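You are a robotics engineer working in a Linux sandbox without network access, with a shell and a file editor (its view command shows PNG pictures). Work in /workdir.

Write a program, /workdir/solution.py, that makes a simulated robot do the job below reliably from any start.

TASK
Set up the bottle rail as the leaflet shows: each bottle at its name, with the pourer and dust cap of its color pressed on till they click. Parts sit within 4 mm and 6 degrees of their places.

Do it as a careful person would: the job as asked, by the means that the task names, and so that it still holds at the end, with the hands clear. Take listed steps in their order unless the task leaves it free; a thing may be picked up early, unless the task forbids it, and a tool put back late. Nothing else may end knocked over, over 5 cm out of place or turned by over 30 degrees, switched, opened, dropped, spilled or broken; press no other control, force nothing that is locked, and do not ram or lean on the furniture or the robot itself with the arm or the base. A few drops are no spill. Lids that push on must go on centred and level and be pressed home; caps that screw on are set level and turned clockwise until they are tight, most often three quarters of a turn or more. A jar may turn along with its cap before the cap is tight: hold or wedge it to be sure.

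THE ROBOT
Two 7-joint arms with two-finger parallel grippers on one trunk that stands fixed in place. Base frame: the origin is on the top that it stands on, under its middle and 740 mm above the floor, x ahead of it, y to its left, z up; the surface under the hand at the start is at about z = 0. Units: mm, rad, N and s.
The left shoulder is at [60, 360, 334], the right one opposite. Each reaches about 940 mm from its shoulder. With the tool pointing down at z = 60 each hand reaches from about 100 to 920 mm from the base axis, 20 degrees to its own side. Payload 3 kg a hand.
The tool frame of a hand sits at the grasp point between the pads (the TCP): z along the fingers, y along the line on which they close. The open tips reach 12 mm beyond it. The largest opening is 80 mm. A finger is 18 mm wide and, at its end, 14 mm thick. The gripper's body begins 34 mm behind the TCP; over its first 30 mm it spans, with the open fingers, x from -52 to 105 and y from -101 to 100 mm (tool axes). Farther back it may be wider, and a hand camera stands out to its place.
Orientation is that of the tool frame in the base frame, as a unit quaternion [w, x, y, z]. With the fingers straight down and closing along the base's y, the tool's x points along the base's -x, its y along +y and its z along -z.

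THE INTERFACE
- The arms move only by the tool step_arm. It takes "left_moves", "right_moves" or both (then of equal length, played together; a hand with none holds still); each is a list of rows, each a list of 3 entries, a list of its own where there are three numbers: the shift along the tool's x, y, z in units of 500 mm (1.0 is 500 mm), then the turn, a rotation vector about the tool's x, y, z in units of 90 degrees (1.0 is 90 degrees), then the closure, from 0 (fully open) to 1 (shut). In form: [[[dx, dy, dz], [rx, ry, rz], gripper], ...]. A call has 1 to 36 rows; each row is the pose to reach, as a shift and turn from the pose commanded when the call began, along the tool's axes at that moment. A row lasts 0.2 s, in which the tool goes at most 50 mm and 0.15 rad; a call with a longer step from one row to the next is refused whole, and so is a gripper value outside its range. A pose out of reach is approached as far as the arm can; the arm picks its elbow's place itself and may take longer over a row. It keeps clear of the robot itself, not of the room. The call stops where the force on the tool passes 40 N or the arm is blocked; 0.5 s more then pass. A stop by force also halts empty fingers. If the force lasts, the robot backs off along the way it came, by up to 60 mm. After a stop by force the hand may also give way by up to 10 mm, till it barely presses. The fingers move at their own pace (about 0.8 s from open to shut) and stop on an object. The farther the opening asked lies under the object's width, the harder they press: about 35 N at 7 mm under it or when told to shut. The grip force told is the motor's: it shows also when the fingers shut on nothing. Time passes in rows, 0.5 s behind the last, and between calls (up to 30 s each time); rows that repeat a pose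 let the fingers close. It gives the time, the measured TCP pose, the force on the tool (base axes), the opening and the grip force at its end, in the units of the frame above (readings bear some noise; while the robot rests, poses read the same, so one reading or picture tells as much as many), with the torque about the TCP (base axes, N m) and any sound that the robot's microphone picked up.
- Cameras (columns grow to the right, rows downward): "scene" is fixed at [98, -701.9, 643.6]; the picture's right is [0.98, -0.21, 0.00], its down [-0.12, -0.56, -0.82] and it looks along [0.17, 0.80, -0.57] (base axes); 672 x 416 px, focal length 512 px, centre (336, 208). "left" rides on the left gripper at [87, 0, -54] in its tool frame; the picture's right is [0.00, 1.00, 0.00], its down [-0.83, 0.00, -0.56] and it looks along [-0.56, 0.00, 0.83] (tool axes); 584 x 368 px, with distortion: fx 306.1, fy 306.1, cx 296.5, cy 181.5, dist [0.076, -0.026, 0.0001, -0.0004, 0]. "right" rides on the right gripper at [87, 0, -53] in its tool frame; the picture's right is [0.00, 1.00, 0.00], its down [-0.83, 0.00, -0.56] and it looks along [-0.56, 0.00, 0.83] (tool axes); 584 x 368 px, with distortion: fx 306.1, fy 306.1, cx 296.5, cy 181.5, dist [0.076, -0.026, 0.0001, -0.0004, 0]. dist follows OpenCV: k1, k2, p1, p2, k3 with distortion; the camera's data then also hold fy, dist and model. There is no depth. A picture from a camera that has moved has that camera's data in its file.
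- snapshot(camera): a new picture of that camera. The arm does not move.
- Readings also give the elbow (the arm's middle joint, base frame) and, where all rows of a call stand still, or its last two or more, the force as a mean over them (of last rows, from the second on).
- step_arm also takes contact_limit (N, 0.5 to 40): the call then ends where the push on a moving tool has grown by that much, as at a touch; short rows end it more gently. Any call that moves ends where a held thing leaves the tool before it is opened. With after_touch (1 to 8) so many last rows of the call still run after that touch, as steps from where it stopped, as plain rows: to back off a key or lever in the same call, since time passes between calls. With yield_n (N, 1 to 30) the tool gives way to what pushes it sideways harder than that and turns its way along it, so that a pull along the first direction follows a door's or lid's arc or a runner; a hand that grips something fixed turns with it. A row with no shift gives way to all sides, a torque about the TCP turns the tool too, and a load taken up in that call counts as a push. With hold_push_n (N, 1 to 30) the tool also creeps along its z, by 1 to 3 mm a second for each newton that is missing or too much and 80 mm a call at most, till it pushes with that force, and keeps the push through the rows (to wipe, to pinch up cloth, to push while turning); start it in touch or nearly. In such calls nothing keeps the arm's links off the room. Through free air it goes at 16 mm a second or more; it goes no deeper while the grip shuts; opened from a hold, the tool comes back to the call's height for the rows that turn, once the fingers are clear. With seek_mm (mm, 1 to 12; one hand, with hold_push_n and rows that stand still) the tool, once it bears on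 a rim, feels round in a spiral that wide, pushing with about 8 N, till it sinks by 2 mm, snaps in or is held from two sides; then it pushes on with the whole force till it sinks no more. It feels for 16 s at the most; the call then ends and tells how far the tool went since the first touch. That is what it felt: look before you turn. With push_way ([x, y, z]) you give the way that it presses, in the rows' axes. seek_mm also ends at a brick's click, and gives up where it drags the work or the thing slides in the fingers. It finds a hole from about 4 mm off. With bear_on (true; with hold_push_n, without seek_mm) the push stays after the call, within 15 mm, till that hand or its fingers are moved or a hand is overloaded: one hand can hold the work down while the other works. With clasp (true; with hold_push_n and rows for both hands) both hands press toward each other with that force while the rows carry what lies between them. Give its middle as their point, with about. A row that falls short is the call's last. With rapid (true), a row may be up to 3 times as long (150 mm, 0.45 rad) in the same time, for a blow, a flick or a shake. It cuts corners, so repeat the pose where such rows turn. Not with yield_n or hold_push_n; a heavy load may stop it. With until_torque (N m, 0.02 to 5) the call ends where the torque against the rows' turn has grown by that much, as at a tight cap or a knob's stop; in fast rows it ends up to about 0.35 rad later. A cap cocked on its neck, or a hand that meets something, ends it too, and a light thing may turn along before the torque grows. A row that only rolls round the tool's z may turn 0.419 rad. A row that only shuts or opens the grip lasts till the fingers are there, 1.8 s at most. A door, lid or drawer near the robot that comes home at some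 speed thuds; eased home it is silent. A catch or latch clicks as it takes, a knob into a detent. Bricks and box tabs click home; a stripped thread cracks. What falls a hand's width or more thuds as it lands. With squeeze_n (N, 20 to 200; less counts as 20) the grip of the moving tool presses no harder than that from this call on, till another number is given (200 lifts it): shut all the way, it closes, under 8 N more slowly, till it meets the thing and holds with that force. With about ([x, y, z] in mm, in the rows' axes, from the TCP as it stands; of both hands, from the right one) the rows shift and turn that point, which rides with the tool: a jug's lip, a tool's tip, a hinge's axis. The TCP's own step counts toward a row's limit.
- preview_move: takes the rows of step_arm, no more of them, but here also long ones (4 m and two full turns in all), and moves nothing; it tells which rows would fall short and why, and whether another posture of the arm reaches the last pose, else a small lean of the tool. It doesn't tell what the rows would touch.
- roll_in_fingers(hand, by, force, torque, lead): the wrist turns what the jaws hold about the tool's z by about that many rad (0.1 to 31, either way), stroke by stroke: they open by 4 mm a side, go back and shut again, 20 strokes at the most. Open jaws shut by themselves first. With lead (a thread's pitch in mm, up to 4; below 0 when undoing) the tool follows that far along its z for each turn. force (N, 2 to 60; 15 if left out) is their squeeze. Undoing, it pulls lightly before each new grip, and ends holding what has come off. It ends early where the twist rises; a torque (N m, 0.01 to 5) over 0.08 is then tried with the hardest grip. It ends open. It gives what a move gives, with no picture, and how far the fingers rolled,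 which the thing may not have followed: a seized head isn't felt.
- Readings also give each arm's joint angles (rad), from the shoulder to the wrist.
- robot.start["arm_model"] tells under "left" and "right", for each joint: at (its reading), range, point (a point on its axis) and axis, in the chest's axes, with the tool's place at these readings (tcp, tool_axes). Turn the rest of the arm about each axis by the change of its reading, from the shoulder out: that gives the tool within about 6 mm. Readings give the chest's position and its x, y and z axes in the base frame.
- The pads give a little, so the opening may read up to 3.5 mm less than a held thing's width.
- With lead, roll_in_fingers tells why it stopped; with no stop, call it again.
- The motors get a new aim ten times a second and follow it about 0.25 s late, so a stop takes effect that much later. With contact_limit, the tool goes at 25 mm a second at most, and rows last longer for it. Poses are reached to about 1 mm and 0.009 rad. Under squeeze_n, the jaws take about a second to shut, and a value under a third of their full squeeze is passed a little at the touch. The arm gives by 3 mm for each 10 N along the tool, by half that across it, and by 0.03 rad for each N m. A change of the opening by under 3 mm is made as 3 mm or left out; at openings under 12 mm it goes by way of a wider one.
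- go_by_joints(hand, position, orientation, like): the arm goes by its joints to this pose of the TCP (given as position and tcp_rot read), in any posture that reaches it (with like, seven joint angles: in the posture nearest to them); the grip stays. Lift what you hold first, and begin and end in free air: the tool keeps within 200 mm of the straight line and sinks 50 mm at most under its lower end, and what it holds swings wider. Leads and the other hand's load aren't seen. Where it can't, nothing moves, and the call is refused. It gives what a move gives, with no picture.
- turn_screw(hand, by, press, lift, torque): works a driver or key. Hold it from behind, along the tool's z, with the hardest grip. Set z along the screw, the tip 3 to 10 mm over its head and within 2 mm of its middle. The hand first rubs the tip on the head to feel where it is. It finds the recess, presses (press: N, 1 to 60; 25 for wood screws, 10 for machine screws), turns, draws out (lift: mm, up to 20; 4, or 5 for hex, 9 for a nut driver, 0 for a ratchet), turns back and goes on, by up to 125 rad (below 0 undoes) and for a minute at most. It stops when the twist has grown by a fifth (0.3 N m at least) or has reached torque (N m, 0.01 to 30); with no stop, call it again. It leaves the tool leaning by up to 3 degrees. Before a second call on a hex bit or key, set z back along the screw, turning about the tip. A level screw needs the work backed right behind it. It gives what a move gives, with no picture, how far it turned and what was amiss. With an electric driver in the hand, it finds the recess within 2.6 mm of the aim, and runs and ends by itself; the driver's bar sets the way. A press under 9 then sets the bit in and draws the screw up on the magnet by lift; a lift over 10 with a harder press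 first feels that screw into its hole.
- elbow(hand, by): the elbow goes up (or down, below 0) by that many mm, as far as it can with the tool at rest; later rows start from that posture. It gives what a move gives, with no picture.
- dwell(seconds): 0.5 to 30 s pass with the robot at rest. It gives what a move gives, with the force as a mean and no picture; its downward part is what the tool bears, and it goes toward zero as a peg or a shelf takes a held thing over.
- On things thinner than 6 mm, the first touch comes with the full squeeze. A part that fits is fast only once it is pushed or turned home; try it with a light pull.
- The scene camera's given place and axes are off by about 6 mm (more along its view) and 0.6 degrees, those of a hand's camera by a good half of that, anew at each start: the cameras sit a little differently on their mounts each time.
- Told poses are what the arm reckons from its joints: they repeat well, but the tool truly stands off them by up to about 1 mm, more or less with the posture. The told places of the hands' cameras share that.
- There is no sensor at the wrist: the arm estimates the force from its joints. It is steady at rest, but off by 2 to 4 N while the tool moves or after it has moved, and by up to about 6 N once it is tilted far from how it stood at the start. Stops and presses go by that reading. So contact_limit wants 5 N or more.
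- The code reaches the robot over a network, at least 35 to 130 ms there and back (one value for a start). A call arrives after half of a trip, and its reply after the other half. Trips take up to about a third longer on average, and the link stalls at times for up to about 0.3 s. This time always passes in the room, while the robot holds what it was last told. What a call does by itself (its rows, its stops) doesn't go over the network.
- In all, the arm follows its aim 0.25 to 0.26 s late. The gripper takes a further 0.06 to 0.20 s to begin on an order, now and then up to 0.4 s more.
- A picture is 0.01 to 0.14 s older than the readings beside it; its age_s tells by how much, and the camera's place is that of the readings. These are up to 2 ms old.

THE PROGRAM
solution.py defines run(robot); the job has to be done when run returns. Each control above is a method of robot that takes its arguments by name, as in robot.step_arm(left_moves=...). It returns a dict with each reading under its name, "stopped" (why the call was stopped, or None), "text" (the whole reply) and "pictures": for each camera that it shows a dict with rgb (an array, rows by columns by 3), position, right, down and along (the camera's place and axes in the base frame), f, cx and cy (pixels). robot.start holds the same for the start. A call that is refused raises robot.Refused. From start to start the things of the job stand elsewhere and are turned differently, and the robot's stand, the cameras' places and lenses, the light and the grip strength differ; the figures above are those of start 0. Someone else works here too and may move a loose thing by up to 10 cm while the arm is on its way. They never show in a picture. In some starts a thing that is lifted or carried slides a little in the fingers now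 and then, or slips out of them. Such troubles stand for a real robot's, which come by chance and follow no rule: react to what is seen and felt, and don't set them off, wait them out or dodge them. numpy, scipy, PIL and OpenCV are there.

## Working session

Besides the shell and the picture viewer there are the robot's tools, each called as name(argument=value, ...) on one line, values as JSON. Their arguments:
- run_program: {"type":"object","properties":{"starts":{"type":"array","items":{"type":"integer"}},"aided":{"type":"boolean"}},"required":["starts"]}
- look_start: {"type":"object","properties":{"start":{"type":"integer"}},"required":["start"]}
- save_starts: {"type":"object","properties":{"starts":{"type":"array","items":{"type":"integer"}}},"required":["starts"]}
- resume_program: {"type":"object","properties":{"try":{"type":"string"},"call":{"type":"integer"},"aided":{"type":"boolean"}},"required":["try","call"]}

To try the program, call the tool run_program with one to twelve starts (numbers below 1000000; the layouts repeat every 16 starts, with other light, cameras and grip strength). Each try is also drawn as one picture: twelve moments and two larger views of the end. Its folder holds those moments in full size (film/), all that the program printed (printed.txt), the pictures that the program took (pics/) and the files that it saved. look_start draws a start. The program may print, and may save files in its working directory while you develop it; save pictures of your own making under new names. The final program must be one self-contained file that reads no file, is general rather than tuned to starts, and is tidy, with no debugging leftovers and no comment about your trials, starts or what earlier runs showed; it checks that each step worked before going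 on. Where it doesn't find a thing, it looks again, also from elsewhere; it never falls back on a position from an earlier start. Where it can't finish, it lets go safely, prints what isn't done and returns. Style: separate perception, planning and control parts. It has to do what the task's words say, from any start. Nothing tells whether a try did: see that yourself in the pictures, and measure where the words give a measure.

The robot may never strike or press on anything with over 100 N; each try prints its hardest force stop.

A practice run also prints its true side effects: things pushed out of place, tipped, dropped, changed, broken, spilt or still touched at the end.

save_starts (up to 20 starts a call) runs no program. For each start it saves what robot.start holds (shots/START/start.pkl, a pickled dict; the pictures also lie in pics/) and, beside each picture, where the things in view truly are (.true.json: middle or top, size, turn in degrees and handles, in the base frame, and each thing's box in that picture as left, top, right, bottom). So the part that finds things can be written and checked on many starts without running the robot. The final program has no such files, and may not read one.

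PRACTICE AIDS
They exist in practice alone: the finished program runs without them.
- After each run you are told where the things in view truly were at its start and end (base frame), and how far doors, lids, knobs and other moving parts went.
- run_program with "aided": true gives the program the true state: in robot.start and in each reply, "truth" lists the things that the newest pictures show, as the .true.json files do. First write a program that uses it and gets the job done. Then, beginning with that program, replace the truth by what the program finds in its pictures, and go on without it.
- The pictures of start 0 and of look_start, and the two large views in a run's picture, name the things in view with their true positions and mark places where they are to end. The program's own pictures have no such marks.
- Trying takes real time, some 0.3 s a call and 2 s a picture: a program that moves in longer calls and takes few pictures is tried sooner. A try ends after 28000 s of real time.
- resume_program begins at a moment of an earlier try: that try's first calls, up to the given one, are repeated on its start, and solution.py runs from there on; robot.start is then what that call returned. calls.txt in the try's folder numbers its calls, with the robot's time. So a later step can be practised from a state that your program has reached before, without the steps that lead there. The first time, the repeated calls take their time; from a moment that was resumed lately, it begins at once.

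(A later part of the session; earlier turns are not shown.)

run_program(starts=[68,69,70,71,72,73,74,75,76,77])

```text
start 68: the program ran to its end; ended at 754 s after 468 calls; force stops 0; side effects: none; picture: runs/025_start68/film.png
truly, at the start (base frame, mm): bottle rail middle [316.0, 69.0, 25.0], turned 164.0 degrees; small light rum bottle middle [213.0, 424.0, 78.0], turned 83.0 degrees; small gold rum bottle middle [381.0, 268.0, 78.0], turned -7.0 degrees; small dark rum bottle middle [191.0, 275.0, 78.0], turned 51.0 degrees; small lime juice bottle middle [464.0, 400.0, 78.0], turned 144.0 degrees; blue pourer middle [495.0, -230.0, 42.0], turned -66.0 degrees; blue dust cap middle [267.0, -294.0, 8.0], turned 1.0 degrees; yellow pourer middle [347.0, -133.0, 19.0], turned 99.0 degrees; yellow dust cap middle [89.0, -93.0, 8.0], turned -125.0 degrees; red pourer middle [292.0, -353.0, 19.0], turned -177.0 degrees; red dust cap middle [266.0, -159.0, 8.0], turned 173.0 degrees; green pourer middle [475.0, -184.0, 42.0], turned -66.0 degrees; green dust cap middle [241.0, -235.0, 8.0], turned 12.0 degrees; leaflet middle [631.0, 203.0, 133.0], turned -89.0 degrees; drying block middle [485.0, -207.0, 14.0], turned -66.0 degrees
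truly, at the end (base frame, mm): bottle rail middle [316.0, 69.0, 25.0], turned 164.0 degrees; small light rum bottle middle [421.0, 39.0, 86.0], turned 13.0 degrees; small gold rum bottle middle [352.0, 60.0, 86.0], turned 21.0 degrees; small dark rum bottle middle [279.0, 78.0, 86.0], turned 142.0 degrees; small lime juice bottle middle [208.0, 100.0, 86.0], turned -94.0 degrees; blue pourer middle [421.0, 39.0, 177.0], turned -30.0 degrees; blue dust cap middle [421.0, 39.0, 199.0], turned -83.0 degrees; yellow pourer middle [352.0, 60.0, 177.0], turned 63.0 degrees; yellow dust cap middle [352.0, 60.0, 199.0], turned 83.0 degrees; red pourer middle [279.0, 78.0, 177.0], turned 58.0 degrees; red dust cap middle [279.0, 78.0, 199.0], turned -77.0 degrees; green pourer middle [208.0, 100.0, 177.0], turned -6.0 degrees; green dust cap middle [208.0, 100.0, 199.0], turned -78.0 degrees
The yellow bottle is in place.
The green bottle is in place.
The blue bottle is in place.
The red bottle is in place.
The blue pourer is in place.
The green pourer is in place.
The red pourer is in place.
The yellow pourer is in place.
The blue cap is in place.
The green cap is in place.
The red cap is in place.
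The yellow cap is in place.
The bottle rail is set up.

start 69: the program ran to its end; ended at 807 s after 456 calls; force stops 0; side effects: none; picture: runs/025_start69/film.png
truly, at the start (base frame, mm): bottle rail middle [315.0, 67.0, 25.0], turned 26.0 degrees; small light rum bottle middle [207.0, 328.0, 78.0], turned 69.0 degrees; small gold rum bottle middle [396.0, 226.0, 78.0], turned -23.0 degrees; small dark rum bottle middle [343.0, 378.0, 78.0], turned 157.0 degrees; small lime juice bottle middle [440.0, 315.0, 78.0], turned 166.0 degrees; blue pourer middle [334.0, -305.0, 19.0], turned 79.0 degrees; blue dust cap middle [254.0, -375.0, 8.0], turned -35.0 degrees; yellow pourer middle [354.0, -86.0, 19.0], turned 72.0 degrees; yellow dust cap middle [163.0, -110.0, 8.0], turned 167.0 degrees; red pourer middle [473.0, -318.0, 19.0], turned -72.0 degrees; red dust cap middle [261.0, -99.0, 8.0], turned 114.0 degrees; green pourer middle [385.0, -225.0, 42.0], turned -90.0 degrees; green dust cap middle [224.0, -299.0, 8.0], turned -33.0 degrees; leaflet middle [661.0, 37.0, 133.0], turned -91.0 degrees; drying block middle [385.0, -250.0, 14.0], turned -90.0 degrees
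truly, at the end (base frame, mm): bottle rail middle [315.0, 67.0, 25.0], turned 26.0 degrees; small light rum bottle middle [216.0, 17.0, 86.0], turned 20.0 degrees; small gold rum bottle middle [283.0, 51.0, 86.0], turned 6.0 degrees; small dark rum bottle middle [348.0, 81.0, 86.0], turned -125.0 degrees; small lime juice bottle middle [416.0, 115.0, 86.0], turned 169.0 degrees; blue pourer middle [216.0, 17.0, 177.0], turned -78.0 degrees; blue dust cap middle [216.0, 17.0, 199.0], turned -32.0 degrees; yellow pourer middle [283.0, 51.0, 177.0], turned -77.0 degrees; yellow dust cap middle [283.0, 51.0, 199.0], turned -83.0 degrees; red pourer middle [348.0, 81.0, 177.0], turned -50.0 degrees; red dust cap middle [348.0, 81.0, 199.0], turned -40.0 degrees; green pourer middle [416.0, 115.0, 177.0], turned -81.0 degrees; green dust cap middle [416.0, 115.0, 199.0], turned -39.0 degrees
The yellow bottle is in place.
The red bottle is in place.
The green bottle is in place.
The blue bottle is in place.
The red pourer is in place.
The green pourer is in place.
The yellow pourer is in place.
The blue pourer is in place.
The blue cap is in place.
The green cap is in place.
The red cap is in place.
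Trying again: the yellow cap lies otherwise than planned.
The yellow cap is in place.
The bottle rail is set up.

start 70: the program ran to its end; ended at 735 s after 424 calls; force stops 0; side effects: none; picture: runs/025_start70/film.png
truly, at the start (base frame, mm): bottle rail middle [256.0, 135.0, 25.0], turned -28.0 degrees; small light rum bottle middle [202.0, 533.0, 78.0], turned -82.0 degrees; small gold rum bottle middle [376.0, 350.0, 78.0], turned -30.0 degrees; small dark rum bottle middle [218.0, 363.0, 78.0], turned -67.0 degrees; small lime juice bottle middle [456.0, 553.0, 78.0], turned 45.0 degrees; blue pourer middle [415.0, -163.0, 42.0], turned -89.0 degrees; blue dust cap middle [188.0, -267.0, 8.0], turned -15.0 degrees; yellow pourer middle [413.0, -63.0, 42.0], turned -89.0 degrees; yellow dust cap middle [296.0, -5.0, 8.0], turned -76.0 degrees; red pourer middle [595.0, -160.0, 19.0], turned 47.0 degrees; red dust cap middle [295.0, -66.0, 8.0], turned -11.0 degrees; green pourer middle [414.0, -113.0, 42.0], turned -89.0 degrees; green dust cap middle [268.0, -181.0, 8.0], turned 144.0 degrees; leaflet middle [600.0, 137.0, 133.0], turned -80.0 degrees; drying block middle [415.0, -138.0, 14.0], turned -89.0 degrees
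truly, at the end (base frame, mm): bottle rail middle [256.0, 135.0, 25.0], turned -28.0 degrees; small light rum bottle middle [159.0, 188.0, 86.0], turned 129.0 degrees; small gold rum bottle middle [224.0, 152.0, 86.0], turned -51.0 degrees; small dark rum bottle middle [287.0, 117.0, 86.0], turned 143.0 degrees; small lime juice bottle middle [353.0, 84.0, 86.0], turned -34.0 degrees; blue pourer middle [159.0, 188.0, 177.0], turned -70.0 degrees; blue dust cap middle [159.0, 188.0, 199.0], turned -87.0 degrees; yellow pourer middle [224.0, 152.0, 177.0], turned -47.0 degrees; yellow dust cap middle [224.0, 152.0, 199.0], turned -133.0 degrees; red pourer middle [287.0, 117.0, 177.0], turned -178.0 degrees; red dust cap middle [287.0, 117.0, 199.0], turned -114.0 degrees; green pourer middle [353.0, 84.0, 177.0], turned -67.0 degrees; green dust cap middle [353.0, 84.0, 199.0], turned -72.0 degrees
The yellow bottle is in place.
The green bottle is in place.
The red bottle is in place.
The blue bottle is in place.
The yellow pourer is in place.
The green pourer is in place.
The blue pourer is in place.
The red pourer is in place.
The green cap is in place.
The yellow cap is in place.
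The red cap is in place.
The blue cap is in place.
The bottle rail is set up.

start 71: the program ran to its end; ended at 971 s after 566 calls; force stops 0; side effects: none; picture: runs/025_start71/film.png
truly, at the start (base frame, mm): bottle rail middle [280.0, 112.0, 25.0], turned 0.0 degrees; small light rum bottle middle [357.0, 304.0, 78.0], turned -89.0 degrees; small gold rum bottle middle [564.0, 287.0, 78.0], turned -40.0 degrees; small dark rum bottle middle [195.0, 232.0, 78.0], turned -146.0 degrees; small lime juice bottle middle [319.0, 448.0, 78.0], turned -90.0 degrees; blue pourer middle [385.0, -225.0, 42.0], turned -90.0 degrees; blue dust cap middle [308.0, -213.0, 8.0], turned 20.0 degrees; yellow pourer middle [407.0, -11.0, 19.0], turned 6.0 degrees; yellow dust cap middle [197.0, -117.0, 8.0], turned -10.0 degrees; red pourer middle [234.0, -346.0, 19.0], turned -176.0 degrees; red dust cap middle [254.0, -7.0, 8.0], turned 53.0 degrees; green pourer middle [385.0, -175.0, 42.0], turned -90.0 degrees; green dust cap middle [116.0, -178.0, 8.0], turned -92.0 degrees; leaflet middle [578.0, -18.0, 133.0], turned -83.0 degrees; drying block middle [385.0, -200.0, 14.0], turned -90.0 degrees
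truly, at the end (base frame, mm): bottle rail middle [280.0, 112.0, 25.0], turned 0.0 degrees; small light rum bottle middle [170.0, 110.0, 86.0], turned -39.0 degrees; small gold rum bottle middle [243.0, 112.0, 86.0], turned -116.0 degrees; small dark rum bottle middle [319.0, 113.0, 86.0], turned -166.0 degrees; small lime juice bottle middle [391.0, 114.0, 86.0], turned -120.0 degrees; blue pourer middle [170.0, 110.0, 177.0], turned -62.0 degrees; blue dust cap middle [170.0, 110.0, 199.0], turned -103.0 degrees; yellow pourer middle [243.0, 112.0, 177.0], turned -118.0 degrees; yellow dust cap middle [243.0, 112.0, 199.0], turned -103.0 degrees; red pourer middle [319.0, 113.0, 177.0], turned -112.0 degrees; red dust cap middle [319.0, 113.0, 199.0], turned -59.0 degrees; green pourer middle [391.0, 114.0, 177.0], turned -53.0 degrees; green dust cap middle [391.0, 114.0, 200.0], turned -70.0 degrees
The blue bottle is in place.
The red bottle is in place.
The green bottle is in place.
The yellow bottle is in place.
The blue pourer is in place.
The green pourer is in place.
The red pourer is in place.
The yellow pourer is in place.
Trying again: the yellow cap has moved.
The yellow cap is in place.
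The blue cap is in place.
Trying again: the green cap has not stayed in its seat.
Trying again: the green cap is nowhere to be seen.
Trying again: the green cap is nowhere to be seen.
The red cap is in place.
Not done: green cap.

start 72: the program ran to its end; ended at 981 s after 572 calls; force stops 0; side effects: sr cap yellow on the floor; picture: runs/025_start72/film.png
truly, at the start (base frame, mm): bottle rail middle [276.0, 17.0, 25.0], turned -90.0 degrees; small light rum bottle middle [361.0, 373.0, 78.0], turned 17.0 degrees; small gold rum bottle middle [468.0, 155.0, 78.0], turned 23.0 degrees; small dark rum bottle middle [173.0, 220.0, 78.0], turned 162.0 degrees; small lime juice bottle middle [577.0, 352.0, 78.0], turned -85.0 degrees; blue pourer middle [473.0, -228.0, 14.0], turned 30.0 degrees; blue dust cap middle [318.0, -338.0, 8.0], turned 174.0 degrees; yellow pourer middle [385.0, -156.0, 42.0], turned -70.0 degrees; red pourer middle [487.0, -284.0, 14.0], turned -9.0 degrees; red dust cap middle [395.0, -82.0, 8.0], turned -146.0 degrees; green pourer middle [402.0, -203.0, 42.0], turned -70.0 degrees; green dust cap middle [210.0, -314.0, 8.0], turned -165.0 degrees; leaflet middle [647.0, 45.0, 133.0], turned -94.0 degrees; drying block middle [410.0, -226.0, 14.0], turned -70.0 degrees
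truly, at the end (base frame, mm): bottle rail middle [276.0, 17.0, 25.0], turned -90.0 degrees; small light rum bottle middle [279.0, 128.0, 86.0], turned -45.0 degrees; small gold rum bottle middle [275.0, 56.0, 86.0], turned 1.0 degrees; small dark rum bottle middle [277.0, -19.0, 86.0], turned -66.0 degrees; small lime juice bottle middle [276.0, -94.0, 86.0], turned -158.0 degrees; blue pourer middle [279.0, 128.0, 177.0], turned 89.0 degrees; blue dust cap middle [279.0, 128.0, 199.0], turned 53.0 degrees; yellow pourer middle [275.0, 56.0, 177.0], turned -71.0 degrees; red pourer middle [277.0, -19.0, 177.0], turned 8.0 degrees; red dust cap middle [277.0, -19.0, 199.0], turned 34.0 degrees; green pourer middle [276.0, -94.0, 177.0], turned -82.0 degrees; green dust cap middle [276.0, -94.0, 199.0], turned -53.0 degrees
The blue bottle is in place.
The yellow bottle is in place.
The green bottle is in place.
The red bottle is in place.
The green pourer is in place.
The yellow pourer is in place.
The red pourer is in place.
The blue pourer is in place.
The blue cap is in place.
The red cap is in place.
Trying again: the green cap slipped out of the fingers.
The green cap is in place.
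Trying again: the yellow cap slipped out of the fingers.
Trying again: the yellow cap is nowhere to be seen.
Trying again: the yellow cap is nowhere to be seen.
Not done: yellow cap.

start 73: the program ran to its end; ended at 756 s after 448 calls; force stops 0; side effects: none; picture: runs/025_start73/film.png
truly, at the start (base frame, mm): bottle rail middle [297.0, 150.0, 25.0], turned 0.0 degrees; small light rum bottle middle [248.0, 439.0, 78.0], turned -10.0 degrees; small gold rum bottle middle [439.0, 310.0, 78.0], turned -13.0 degrees; small dark rum bottle middle [246.0, 333.0, 78.0], turned -52.0 degrees; small lime juice bottle middle [517.0, 482.0, 78.0], turned -100.0 degrees; blue pourer middle [427.0, -202.0, 42.0], turned -89.0 degrees; blue dust cap middle [88.0, -224.0, 8.0], turned -86.0 degrees; yellow pourer middle [425.0, -102.0, 42.0], turned -89.0 degrees; yellow dust cap middle [338.0, -101.0, 8.0], turned 104.0 degrees; red pourer middle [428.0, -252.0, 42.0], turned -89.0 degrees; red dust cap middle [273.0, -65.0, 8.0], turned 140.0 degrees; green pourer middle [426.0, -152.0, 42.0], turned -89.0 degrees; green dust cap middle [303.0, -224.0, 8.0], turned 104.0 degrees; leaflet middle [611.0, 127.0, 133.0], turned -98.0 degrees; drying block middle [426.0, -177.0, 14.0], turned -89.0 degrees
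truly, at the end (base frame, mm): bottle rail middle [297.0, 150.0, 25.0], turned 0.0 degrees; small light rum bottle middle [187.0, 151.0, 86.0], turned -150.0 degrees; small gold rum bottle middle [261.0, 149.0, 86.0], turned -3.0 degrees; small dark rum bottle middle [333.0, 148.0, 86.0], turned -32.0 degrees; small lime juice bottle middle [409.0, 148.0, 86.0], turned -140.0 degrees; blue pourer middle [187.0, 151.0, 177.0], turned -47.0 degrees; blue dust cap middle [187.0, 151.0, 199.0], turned -57.0 degrees; yellow pourer middle [261.0, 149.0, 177.0], turned -37.0 degrees; yellow dust cap middle [261.0, 149.0, 199.0], turned -81.0 degrees; red pourer middle [333.0, 148.0, 177.0], turned -69.0 degrees; red dust cap middle [333.0, 148.0, 199.0], turned -112.0 degrees; green pourer middle [409.0, 148.0, 177.0], turned -54.0 degrees; green dust cap middle [409.0, 148.0, 199.0], turned -112.0 degrees
The yellow bottle is in place.
The red bottle is in place.
The green bottle is in place.
The blue bottle is in place.
The yellow pourer is in place.
The red pourer is in place.
The blue pourer is in place.
The green pourer is in place.
The yellow cap is in place.
The red cap is in place.
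The green cap is in place.
Trying again: the blue cap lies otherwise than planned.
The blue cap is in place.
The bottle rail is set up.

start 74: the program ran to its end; ended at 783 s after 480 calls; force stops 0; side effects: none; picture: runs/025_start74/film.png
truly, at the start (base frame, mm): bottle rail middle [309.0, 84.0, 25.0], turned 171.0 degrees; small light rum bottle middle [210.0, 387.0, 78.0], turned -45.0 degrees; small gold rum bottle middle [334.0, 245.0, 78.0], turned 25.0 degrees; small dark rum bottle middle [404.0, 386.0, 78.0], turned 102.0 degrees; small lime juice bottle middle [433.0, 489.0, 78.0], turned 33.0 degrees; blue pourer middle [390.0, -190.0, 42.0], turned -77.0 degrees; blue dust cap middle [105.0, -176.0, 8.0], turned 11.0 degrees; yellow pourer middle [366.0, -93.0, 42.0], turned -77.0 degrees; yellow dust cap middle [191.0, -197.0, 8.0], turned 79.0 degrees; red pourer middle [304.0, -325.0, 19.0], turned -120.0 degrees; red dust cap middle [200.0, -86.0, 8.0], turned 15.0 degrees; green pourer middle [378.0, -142.0, 42.0], turned -77.0 degrees; green dust cap middle [245.0, -132.0, 8.0], turned 136.0 degrees; leaflet middle [624.0, 79.0, 133.0], turned -82.0 degrees; drying block middle [384.0, -166.0, 14.0], turned -77.0 degrees
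truly, at the end (base frame, mm): bottle rail middle [309.0, 84.0, 25.0], turned 171.0 degrees; small light rum bottle middle [420.0, 66.0, 86.0], turned -142.0 degrees; small gold rum bottle middle [346.0, 78.0, 86.0], turned 15.0 degrees; small dark rum bottle middle [273.0, 88.0, 86.0], turned 63.0 degrees; small lime juice bottle middle [199.0, 104.0, 86.0], turned -87.0 degrees; blue pourer middle [420.0, 66.0, 177.0], turned -66.0 degrees; blue dust cap middle [420.0, 66.0, 199.0], turned 51.0 degrees; yellow pourer middle [346.0, 78.0, 177.0], turned -32.0 degrees; yellow dust cap middle [346.0, 78.0, 199.0], turned 75.0 degrees; red pourer middle [273.0, 88.0, 177.0], turned -93.0 degrees; red dust cap middle [273.0, 88.0, 199.0], turned -81.0 degrees; green pourer middle [199.0, 104.0, 177.0], turned -58.0 degrees; green dust cap middle [199.0, 104.0, 199.0], turned -112.0 degrees
The yellow bottle is in place.
The red bottle is in place.
The green bottle is in place.
Trying again: the blue bottle does not go home.
The blue bottle is in place.
The blue pourer is in place.
The yellow pourer is in place.
The green pourer is in place.
The red pourer is in place.
The red cap is in place.
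The yellow cap is in place.
The blue cap is in place.
The green cap is in place.
The bottle rail is set up.

start 75: the program ran to its end; ended at 812 s after 480 calls; force stops 0; side effects: none; picture: runs/025_start75/film.png
truly, at the start (base frame, mm): bottle rail middle [263.0, 128.0, 25.0], turned 135.0 degrees; small light rum bottle middle [179.0, 441.0, 78.0], turned 123.0 degrees; small gold rum bottle middle [467.0, 440.0, 78.0], turned -160.0 degrees; small dark rum bottle middle [427.0, 355.0, 78.0], turned 8.0 degrees; small lime juice bottle middle [337.0, 455.0, 78.0], turned -78.0 degrees; blue pourer middle [397.0, -246.0, 42.0], turned -89.0 degrees; blue dust cap middle [304.0, -318.0, 8.0], turned -74.0 degrees; yellow pourer middle [385.0, -79.0, 19.0], turned -43.0 degrees; red pourer middle [398.0, -296.0, 42.0], turned -89.0 degrees; red dust cap middle [201.0, -68.0, 8.0], turned 42.0 degrees; green pourer middle [397.0, -196.0, 42.0], turned -89.0 degrees; green dust cap middle [259.0, -204.0, 8.0], turned -172.0 degrees; leaflet middle [594.0, 79.0, 133.0], turned -107.0 degrees; drying block middle [397.0, -221.0, 14.0], turned -89.0 degrees
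truly, at the end (base frame, mm): bottle rail middle [263.0, 128.0, 25.0], turned 135.0 degrees; small light rum bottle middle [341.0, 50.0, 86.0], turned 103.0 degrees; small gold rum bottle middle [290.0, 103.0, 86.0], turned -68.0 degrees; small dark rum bottle middle [238.0, 155.0, 86.0], turned 18.0 degrees; small lime juice bottle middle [186.0, 205.0, 86.0], turned -29.0 degrees; blue pourer middle [341.0, 50.0, 177.0], turned -50.0 degrees; blue dust cap middle [341.0, 50.0, 199.0], turned 18.0 degrees; yellow pourer middle [290.0, 103.0, 177.0], turned 32.0 degrees; yellow dust cap middle [290.0, 103.0, 199.0], turned 108.0 degrees; red pourer middle [238.0, 155.0, 177.0], turned -31.0 degrees; red dust cap middle [238.0, 155.0, 199.0], turned 63.0 degrees
The red bottle is in place.
The yellow bottle is in place.
The green bottle is in place.
The blue bottle is in place.
The red pourer is in place.
The blue pourer is in place.
The green pourer is in place.
The yellow pourer is in place.
The red cap is in place.
Trying again: the blue cap lies otherwise than planned.
The blue cap is in place.
The green cap is in place.
The yellow cap is in place.
The bottle rail is set up.

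start 76: the program ran to its end; ended at 923 s after 555 calls; force stops 1, the hardest at 40 N; side effects: none; picture: runs/025_start76/film.png
truly, at the start (base frame, mm): bottle rail middle [352.0, 130.0, 25.0], turned 144.0 degrees; small light rum bottle middle [199.0, 433.0, 78.0], turned -117.0 degrees; small gold rum bottle middle [615.0, 342.0, 78.0], turned 64.0 degrees; small dark rum bottle middle [370.0, 389.0, 78.0], turned -154.0 degrees; small lime juice bottle middle [526.0, 429.0, 78.0], turned -1.0 degrees; blue pourer middle [362.0, -218.0, 42.0], turned -103.0 degrees; blue dust cap middle [146.0, -238.0, 8.0], turned 37.0 degrees; yellow pourer middle [384.0, -121.0, 42.0], turned -103.0 degrees; yellow dust cap middle [154.0, -116.0, 8.0], turned 53.0 degrees; red pourer middle [460.0, -319.0, 19.0], turned -136.0 degrees; red dust cap middle [268.0, -98.0, 8.0], turned -174.0 degrees; green pourer middle [373.0, -169.0, 42.0], turned -103.0 degrees; green dust cap middle [280.0, -261.0, 8.0], turned 37.0 degrees; leaflet middle [641.0, 26.0, 133.0], turned -83.0 degrees; drying block middle [367.0, -194.0, 14.0], turned -103.0 degrees
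truly, at the end (base frame, mm): bottle rail middle [352.0, 130.0, 25.0], turned 144.0 degrees; small light rum bottle middle [441.0, 64.0, 86.0], turned 143.0 degrees; small gold rum bottle middle [383.0, 108.0, 86.0], turned 33.0 degrees; small dark rum bottle middle [323.0, 151.0, 86.0], turned -146.0 degrees; small lime juice bottle middle [263.0, 194.0, 86.0], turned -171.0 degrees; blue pourer middle [441.0, 64.0, 177.0], turned -17.0 degrees; blue dust cap middle [441.0, 64.0, 199.0], turned -147.0 degrees; yellow pourer middle [383.0, 108.0, 177.0], turned -108.0 degrees; yellow dust cap middle [383.0, 108.0, 199.0], turned 70.0 degrees; red pourer middle [323.0, 151.0, 177.0], turned 68.0 degrees; red dust cap middle [323.0, 151.0, 199.0], turned 28.0 degrees; green pourer middle [263.0, 194.0, 177.0], turned -173.0 degrees; green dust cap middle [263.0, 194.0, 199.0], turned 62.0 degrees
The yellow bottle is in place.
The red bottle is in place.
The green bottle is in place.
Trying again: the blue bottle does not go home.
The blue bottle is in place.
The yellow pourer is in place.
The red pourer is in place.
The blue pourer is in place.
The green pourer is in place.
The yellow cap is in place.
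The red cap is in place.
The green cap is in place.
The blue cap is in place.
The bottle rail is set up.

start 77: the program ran to its end; ended at 901 s after 500 calls; force stops 0; side effects: none; picture: runs/025_start77/film.png
truly, at the start (base frame, mm): bottle rail middle [293.0, 103.0, 25.0], turned -96.0 degrees; small light rum bottle middle [264.0, 510.0, 78.0], turned 149.0 degrees; small gold rum bottle middle [403.0, 300.0, 78.0], turned -170.0 degrees; small dark rum bottle middle [149.0, 203.0, 78.0], turned 110.0 degrees; small lime juice bottle middle [463.0, 393.0, 78.0], turned -66.0 degrees; blue pourer middle [264.0, -173.0, 19.0], turned -124.0 degrees; blue dust cap middle [187.0, -304.0, 8.0], turned -25.0 degrees; yellow pourer middle [388.0, -113.0, 42.0], turned -88.0 degrees; yellow dust cap middle [200.0, -162.0, 8.0], turned 78.0 degrees; red pourer middle [480.0, -293.0, 19.0], turned 119.0 degrees; red dust cap middle [316.0, -94.0, 8.0], turned 114.0 degrees; green pourer middle [390.0, -163.0, 42.0], turned -88.0 degrees; green dust cap middle [247.0, -272.0, 8.0], turned 42.0 degrees; leaflet middle [581.0, -17.0, 133.0], turned -93.0 degrees; drying block middle [391.0, -188.0, 14.0], turned -88.0 degrees
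truly, at the end (base frame, mm): bottle rail middle [293.0, 103.0, 25.0], turned -96.0 degrees; small light rum bottle middle [307.0, 214.0, 86.0], turned 115.0 degrees; small gold rum bottle middle [296.0, 141.0, 86.0], turned 159.0 degrees; small dark rum bottle middle [290.0, 68.0, 86.0], turned 59.0 degrees; small lime juice bottle middle [280.0, -6.0, 86.0], turned -111.0 degrees; blue pourer middle [307.0, 214.0, 177.0], turned 29.0 degrees; blue dust cap middle [307.0, 214.0, 199.0], turned 53.0 degrees; yellow pourer middle [296.0, 141.0, 177.0], turned -107.0 degrees; yellow dust cap middle [296.0, 141.0, 199.0], turned -23.0 degrees; red pourer middle [290.0, 68.0, 177.0], turned -126.0 degrees; red dust cap middle [290.0, 68.0, 199.0], turned -42.0 degrees; green pourer middle [280.0, -6.0, 177.0], turned -85.0 degrees; green dust cap middle [280.0, -6.0, 199.0], turned -34.0 degrees
The yellow bottle is in place.
The green bottle is in place.
The blue bottle is in place.
The red bottle is in place.
The green pourer is in place.
The yellow pourer is in place.
The blue pourer is in place.
The red pourer is in place.
The green cap is in place.
The yellow cap is in place.
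Trying again: the blue cap lies otherwise than planned.
The red cap is in place.
Trying again: the blue cap lies otherwise than planned.
The blue cap is in place.
The bottle rail is set up.
```

```bash
cd /workdir; cp solution.py tmp/solution_025.py; cp -r src src_v4; ls runs/025_start71; ls runs/025_start71/pics | wc -l; head -c 1500 runs/025_start71/calls.txt; echo; cat tmp/rand1.txt; ps aux | grep t_rand | head -2
```

```text
calls.txt
film
film.png
pics
printed.txt
solution.py
246
1 1.8 s step_arm
2 3.6 s step_arm
3 8.2 s go_by_joints
4 9.7 s go_by_joints
5 10.8 s dwell
6 10.8 s snapshot
7 13.2 s go_by_joints
8 14.2 s dwell
9 14.3 s snapshot
10 16.3 s go_by_joints
11 17.4 s dwell
12 17.5 s snapshot
13 21.1 s go_by_joints
14 24.4 s go_by_joints
15 25.4 s dwell
16 25.5 s snapshot
17 26.8 s go_by_joints
18 27.9 s dwell
19 28.0 s snapshot
20 29.7 s go_by_joints
21 30.8 s dwell
22 30.8 s snapshot
23 51.2 s go_by_joints
24 56.1 s go_by_joints
25 57.1 s dwell
26 57.2 s snapshot
27 68.7 s go_by_joints
28 69.9 s step_arm
29 70.7 s step_arm
30 71.8 s dwell
31 71.8 s snapshot
32 73.5 s step_arm
33 74.6 s dwell
34 74.7 s snapshot
35 75.5 s step_arm
36 77.3 s step_arm
37 79.0 s step_arm
38 81.2 s step_arm
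39 85.0 s go_by_joints
40 86.9 s go_by_joints
41 88.0 s dwell
42 88.1 s snapshot
43 90.1 s step_arm
44 91.2 s dwell
45 91.3 s snapshot
46 93.4 s step_arm
47 94.5 s dwell
48 94.6 s snapshot
49 96.5 s step_arm
50 99.7 s step_arm
51 100.6 s step_arm
52 101.8 s step_arm
53 102.9 s dwell
54 102.9 s snapshot
55 104.4 s step_arm
56 114.7 s go_by_joints
57 115.5 s step_arm
58 116.6 s dwell
59 116.7 s snapshot
60 118.1 s step_arm
61 119.2 s dwell
62 119.3 s snapshot
63 120.2 s step_arm
64 121.9 s step_arm
65 123.1 s step_arm
66 124.7 s step_arm
67 127.2 s go_by_joints
68 128.3 s dwell
69 128.4 s snapshot
70 130.8 s step_arm
71 131.9 s dwell
72 132.0 s snapshot
73 134.4 s step_arm
74 135.5 s dwell
75 135.6 s snapshot
76 137.6 s step_arm
77 140.7 s step_arm
78 142.0 s step_a
100  |yp HARD 4.7 [348. -85.] r a165 l-35 h30 c1.7 -> [ 405. -363.] 8s+8s  |yc HARD None [133. -62.] l a195 l-20 h16 c2.2 -> [ 314. -175.] 12s+4s |gc HARD None [ 162. -236.] l a15 l-35 h16 c1.7 -> [ 325. -233.] 13s+32s  132s
101   |bc HARD None [ 216. -319.] l a90 l-35 h16 c2.9 -> [ 552. -315.] 24s+5s |yc HARD None [ 149. -196.] l a195 l-20 h16 c1.5 -> [345. 349.] 46s+52s  304s
102   |rcR l-15 s79 h19 o35 c3.4 w1 |bc HARD None [ 159. -248.] l a0 l20 h16 c1.2 -> [ 309. -405.] 15s+6s |yc HARD None [274. -49.] l a150 l-35 h16 c2.2 -> [ 320. -402.] 24s+3s  261s
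103  |rp HARD 5.4 [ 280. -358.] l a180 l-20 h38 c1.4 -> [365. 262.] 13s+10s  |bcR l-30 s64 h19 o37 c3.9 w2 |gcL l0 s94 h19 o35 c3.0 w2 |rc HARD None [255. -18.] l a180 l-35 h16 c1.1 -> [385. 285.] 24s+9s  190s
104  |bpR l-15 s77 h30 o42 c3.0 w1  |bc HARD 5.3 [ 310. -357.] r a180 l-20 h16 c1.5 -> [ 309. -435.] 28s+49s |rc HARD None [461. -95.] NO GRAB 199s
105   |bc HARD None [ 147. -237.] l a0 l20 h16 c1.1 -> [ 319. -323.] 15s+33s  129s
106  |rp HARD None [ 261. -373.] r a180 l-35 h30 c1.1 -> [ 329. -432.] 16s+51s  |bcL l0 s94 h19 o35 c3.6 w2 |gcL l0 s94 h19 o28 c3.6 w2  197s
107   |bcR l-15 s79 h19 o35 c4.1 w2 |rcR l0 s94 h19 o35 c3.4 w2  148s
108   |rcL l-15 s79 h19 o35 c3.7 w2 |bc HARD None [ 147. -256.] l a90 l20 h16 c3.7 -> [ 306. -335.] 5s+5s  65s
109   |rcL l0 s94 h19 o35 c4.4 w2 |gcL l0 s94 h19 o35 c3.6 w2 |bc HARD None [ 189. -248.] l a180 l-35 h16 c1.1 -> None 7s+1s  57s
110   |bc HARD None [ 141. -192.] l a90 l12 h16 c2.0 -> [ 298. -261.] 8s+3s |yc HARD 5.4 [196.  89.] r a0 l12 h16 c0.5 -> [ 318. -257.] 10s+11s  97s
111   |yc HARD None [215.  -7.] r a0 l12 h16 c1.2 -> [ 325. -274.] 9s+8s  64s
112  |yp HARD None [457. -86.] r a180 l-20 h30 c1.9 -> [ 612. -305.] 4s+3s  |bc HARD None [ 231. -173.] l a165 l0 h16 c2.1 -> [324. 335.] 10s+9s |yc HARD None [215. -58.] l a105 l12 h16 c2.7 -> [305. 315.] 12s+13s |rc HARD None [245.  -8.] l a90 l12 h16 c2.9 -> [317. 316.] 9s+11s |gc HARD None [ 299. -199.] l a135 l-35 h16 c2.7 -> [ 322. -460.] 9s+3s  116s
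113  |gpR l0 s70 h51 o28 c4.4 w2 |yp HARD None [477. -30.] NO GRAB|rp HARD None [ 507. -275.] l a180 l-35 h30 c1.0 -> [412. 264.] 4s+8s  |rcR l0 s94 h19 o35 c4.5 w1  57s
114   |bc HARD None [ 101. -214.] l a90 l20 h16 c2.7 -> [359. 363.] 6s+19s |gc HARD None [ 192. -237.] l a195 l-35 h16 c1.9 -> [ 414. -445.] 7s+2s  76s
115   |bcL l-15 s79 h19 o35 c3.1 w2 |rcL l-15 s79 h19 o35 c3.4 w2  47s
116   |ycL l0 s94 h19 o35 c3.8 w2 |bc HARD None [ 202. -328.] l a0 l20 h16 c1.8 -> [ 311. -405.] 5s+4s |gc HARD None [ 220. -260.] l a0 l12 h16 c0.7 -> [ 317. -284.] 8s+7s  69s
117   |rcR l-15 s79 h19 o35 c3.3 w1 |bc HARD None [ 220. -399.] r a180 l-35 h16 c1.8 -> [ 498. -420.] 6s+3s |yc HARD None [132. -62.] l a30 l-20 h16 c3.1 -> [323. 261.] 7s+5s |gc HARD None [ 218. -302.] l a270 l-35 h16 c2.5 -> [ 495. -274.] 5s+5s  63s
118  |rpR l15 s85 h30 o49 c3.1 w1  |bc HARD None [ 216. -254.] l a0 l12 h16 c0.6 -> [ 240. -182.] 6s+2s  51s
119  |ypR l15 s85 h38 o49 c3.5 w2  |rc HARD None [246.  -4.] l a30 l-35 h16 c2.3 -> [325. 306.] 12s+5s  61s
agent     7416  0.0  0.0   4320  2696 ?        S    22:24   0:00 grep t_rand
```

View /workdir/runs/025_start72/film.png

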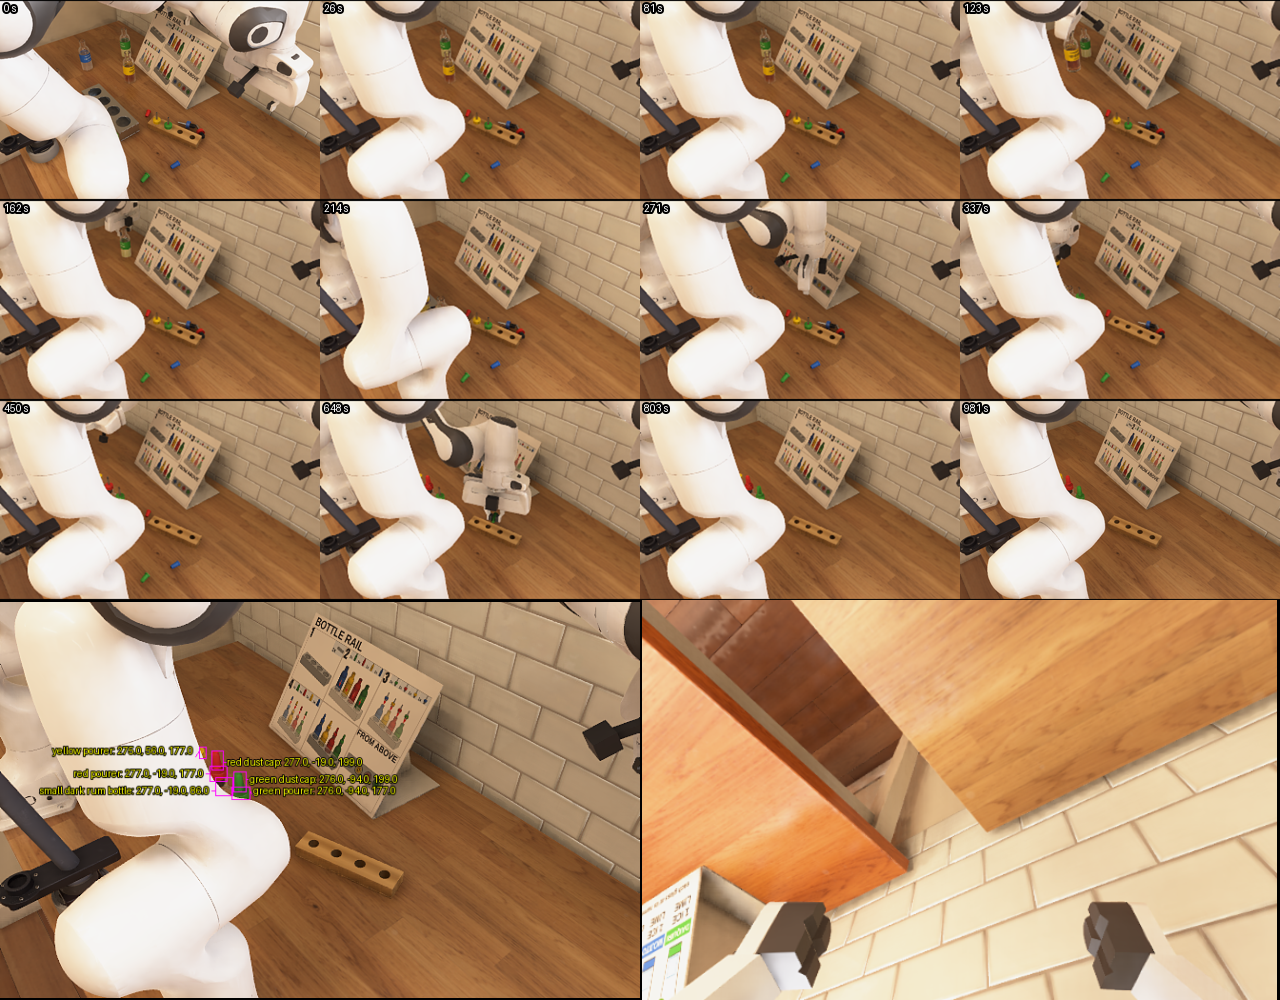

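```bash
cd /workdir; ls runs/025_start72/pics | grep png | tr '\n' ' '; echo; cat runs/025_start72/pics/$(ls runs/025_start72/pics | grep json | tail -1); echo; awk '$1>=380' runs/025_start72/calls.txt | awk '{printf "%s:%s:%s ", $1,$2,substr($4,1,2)}'; cat tmp/mont.py
```

```text
000_left.png 000_right.png 000_scene.png 007_right.png 011_right.png 014_right.png 019_left.png 023_left.png 026_left.png 030_left.png 036_left.png 040_left.png 048_left.png 052_left.png 055_left.png 063_left.png 069_left.png 072_left.png 082_left.png 085_left.png 089_left.png 096_left.png 103_left.png 106_left.png 115_left.png 118_left.png 121_left.png 128_left.png 139_right.png 142_right.png 152_right.png 155_right.png 158_right.png 165_right.png 173_left.png 179_left.png 182_left.png 190_left.png 193_left.png 196_left.png 205_left.png 211_left.png 214_left.png 221_left.png 225_left.png 228_left.png 236_left.png 243_left.png 246_left.png 256_left.png 259_left.png 262_left.png 270_left.png 278_left.png 281_left.png 289_left.png 293_left.png 296_left.png 304_left.png 311_left.png 317_left.png 320_left.png 329_left.png 332_left.png 335_left.png 339_left.png 346_left.png 352_left.png 355_left.png 369_left.png 372_left.png 380_left.png 383_left.png 386_left.png 390_left.png 398_left.png 404_left.png 407_left.png 415_left.png 422_right.png 429_left.png 432_left.png 441_left.png 444_left.png 447_left.png 451_left.png 458_left.png 467_left.png 470_left.png 478_left.png 480_left.png 482_left.png 491_left.png 494_left.png 503_left.png 506_left.png 508_left.png 514_left.png 519_right.png 523_left.png 527_right.png 531_left.png 534_left.png 538_right.png 542_right.png 546_left.png 550_right.png 554_left.png 557_left.png 561_right.png 565_left.png 570_right.png 574_left.png 578_right.png 582_left.png 585_left.png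 589_right.png 592_right.png 597_left.png 601_right.png 605_left.png 608_left.png 612_right.png 617_left.png 
{"position": [84.5, 22.6, 335.3], "right": [0.003, 1.0, -0.0067], "down": [0.6437, 0.0032, 0.7654], "along": [0.7653, -0.0066, -0.6437], "f": 306.1, "cx": 296.5, "cy": 181.5, "fy": 306.1, "dist": [0.076, -0.026, 0.0001, -0.0004, 0], "model": "radial", "age_s": 0.08}
380:662.2:dw 381:662.2:sn 382:669.3:go 383:672.1:go 384:675.0:go 385:676.2:st 386:677.0:st 387:678.1:dw 388:678.2:sn 389:679.3:st 390:680.4:dw 391:680.5:sn 392:681.3:st 393:683.3:st 394:684.3:st 395:685.9:st 396:689.0:go 397:690.7:go 398:691.8:dw 399:691.8:sn 400:693.3:st 401:694.4:dw 402:694.4:sn 403:696.1:st 404:697.2:dw 405:697.3:sn 406:698.5:st 407:700.1:st 408:701.4:dw 409:701.4:sn 410:703.2:st 411:705.6:st 412:706.4:st 413:707.6:st 414:708.6:st 415:709.7:dw 416:709.7:sn 417:711.0:st 418:717.7:go 419:720.3:go 420:721.6:go 421:722.6:st 422:724.4:st 423:725.5:dw 424:725.6:sn 425:726.7:st 426:727.7:dw 427:727.8:sn 428:728.7:st 429:730.5:st 430:731.5:st 431:734.0:st 432:747.0:go 433:749.0:go 434:749.0:sn 435:750.9:go 436:751.0:sn 437:752.4:st 438:752.4:sn 439:754.7:st 440:755.9:st 441:757.2:st 442:762.3:go 443:763.2:st 444:764.8:st 445:765.9:dw 446:766.0:sn 447:767.2:st 448:768.3:dw 449:768.4:sn 450:769.2:st 451:771.2:st 452:772.2:st 453:774.8:st 454:778.4:go 455:782.5:go 456:784.5:go 457:785.5:dw 458:785.6:sn 459:787.7:st 460:788.8:dw 461:788.9:sn 462:790.5:st 463:790.5:sn 464:791.4:st 465:792.9:go 466:795.1:go 467:796.7:st 468:797.8:dw 469:797.9:sn 470:802.8:go 471:806.6:go 472:807.7:dw 473:807.8:sn 474:811.7:go 475:815.1:go 476:816.2:dw 477:816.3:sn 478:819.8:go 479:823.9:go 480:825.0:dw 481:825.1:sn 482:829.3:go 483:832.1:go 484:833.2:dw 485:833.3:sn 486:835.0:go 487:836.1:dw 488:836.2:sn 489:839.6:go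 490:843.1:go 491:844.1:dw 492:844.2:sn 493:845.7:go 494:846.8:dw 495:846.9:sn 496:850.7:go 497:853.6:go 498:854.6:dw 499:854.7:sn 500:857.7:go 501:860.6:go 502:861.7:dw 503:861.8:sn 504:864.9:go 505:867.2:go 506:868.3:dw 507:868.4:sn 508:870.6:go 509:871.6:dw 510:871.7:sn 511:875.2:go 512:877.8:go 513:878.9:dw 514:878.9:sn 515:881.7:go 516:885.0:go 517:886.1:dw 518:886.2:sn 519:889.7:go 520:893.5:go 521:894.6:dw 522:894.7:sn 523:898.6:go 524:902.0:go 525:903.1:dw 526:903.2:sn 527:906.7:go 528:910.8:go 529:911.9:dw 530:911.9:sn 531:915.9:go 532:918.8:go 533:919.8:dw 534:919.9:sn 535:921.5:go 536:922.6:dw 537:922.6:sn 538:926.1:go 539:929.5:go 540:930.6:dw 541:930.7:sn 542:932.2:go 543:933.3:dw 544:933.4:sn 545:937.2:go 546:940.0:go 547:941.1:dw 548:941.2:sn 549:944.2:go 550:947.2:go 551:948.3:dw 552:948.3:sn 553:951.4:go 554:953.7:go 555:954.8:dw 556:954.8:sn 557:957.0:go 558:958.1:dw 559:958.2:sn 560:961.7:go 561:964.3:go 562:965.4:dw 563:965.5:sn 564:968.2:go 565:972.2:go 566:974.1:go 567:975.1:dw 568:975.2:sn 569:978.7:go 570:981.2:go import sys,cv2,numpy as np
def mont(files,out,cols=2,sc=1.0,rot=False):
    ims=[]
    for f in files:
        im=cv2.imread(f) if isinstance(f,str) else f
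        if rot: im=cv2.rotate(im,cv2.ROTATE_180)
        im=cv2.resize(im,None,fx=sc,fy=sc,interpolation=cv2.INTER_CUBIC if sc>1 else cv2.INTER_AREA)
        if isinstance(f,str): cv2.putText(im,f.split('/')[-1][:-4],(3,14),0,.5,(255,0,255),1)
        ims.append(im)
    H=max(i.shape[0] for i in ims);W=max(i.shape[1] for i in ims)
    ims=[cv2.copyMakeBorder(i,0,H-i.shape[0],0,W-i.shape[1],0) for i in ims]
    while len(ims)%cols: ims.append(np.zeros_like(ims[0]))
    cv2.imwrite(out,np.vstack([np.hstack(ims[i:i+cols]) for i in range(0,len(ims),cols)]))
if __name__=='__main__':
    mont(sys.argv[4:],sys.argv[1],int(sys.argv[2]),float(sys.argv[3]))
```

```bash
cd /workdir/runs/025_start72/pics; python3 /workdir/tmp/mont.py /workdir/tmp/v.png 3 0.75 458_left.png 467_left.png 470_left.png 478_left.png 480_left.png 482_left.png 491_left.png 494_left.png 503_left.png 506_left.png 508_left.png 514_left.png; for n in 467 470 478 480 482 491 494 503 506 508 514; do echo $n $(cut -c1-170 ${n}_left.json); done
```

```text
467 {"position": [120.4, -88.3, 125.6], "right": [0.9735, -0.2287, 0.0009], "down": [-0.1346, -0.5696, 0.8108], "along": [-0.1849, -0.7894, -0.5853], "f": 306.1, "cx": 296.5,
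470 {"position": [122.1, -110.4, 72.6], "right": [0.9617, -0.2743, -0.0001], "down": [-0.1612, -0.5653, 0.8089], "along": [-0.222, -0.778, -0.5879], "f": 306.1, "cx": 296.5,
478 {"position": [440.4, 228.6, 207.8], "right": [0.8109, 0.4904, 0.3192], "down": [-0.0, -0.5456, 0.838], "along": [0.5851, -0.6796, -0.4425], "f": 306.1, "cx": 296.5, "cy":
480 {"position": [269.7, 402.3, 131.8], "right": [0.8474, 0.5308, 0.0017], "down": [0.3109, -0.499, 0.809], "along": [0.4303, -0.685, -0.588], "f": 306.1, "cx": 296.5, "cy":
482 {"position": [269.7, 403.4, 66.6], "right": [0.8476, 0.5306, 0.0013], "down": [0.3112, -0.499, 0.8088], "along": [0.4297, -0.6851, -0.5881], "f": 306.1, "cx": 296.5, "cy"
491 {"position": [325.1, 319.9, 188.2], "right": [-0.5345, 0.8453, 0.0031], "down": [0.8429, 0.5327, 0.0752], "along": [0.062, 0.0428, -0.9972], "f": 306.1, "cx": 296.5, "cy"
494 {"position": [298.5, 309.6, 139.3], "right": [-0.515, 0.8572, 0.0016], "down": [0.8551, 0.5136, 0.0716], "along": [0.0606, 0.0383, -0.9974], "f": 306.1, "cx": 296.5, "cy"
503 {"position": [367.1, 56.7, 243.7], "right": [-0.0001, -1.0, 0.0031], "down": [0.1347, 0.0031, 0.9909], "along": [-0.9909, 0.0005, 0.1347], "f": 306.1, "cx": 296.5, "cy":
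506 {"position": [374.3, 55.5, 221.4], "right": [0.0001, -1.0, 0.0021], "down": [0.1219, 0.0021, 0.9925], "along": [-0.9925, 0.0001, 0.1219], "f": 306.1, "cx": 296.5, "cy": 1
508 {"position": [372.7, 55.9, 187.5], "right": [-0.0, -1.0, 0.0024], "down": [0.1227, 0.0023, 0.9925], "along": [-0.9925, 0.0003, 0.1227], "f": 306.1, "cx": 296.5, "cy": 181
514 {"position": [311.8, 52.4, 444.8], "right": [0.4978, -0.8662, -0.0432], "down": [-0.8623, -0.4997, 0.0824], "along": [-0.093, -0.0037, -0.9956], "f": 306.1, "cx": 296.5,
```

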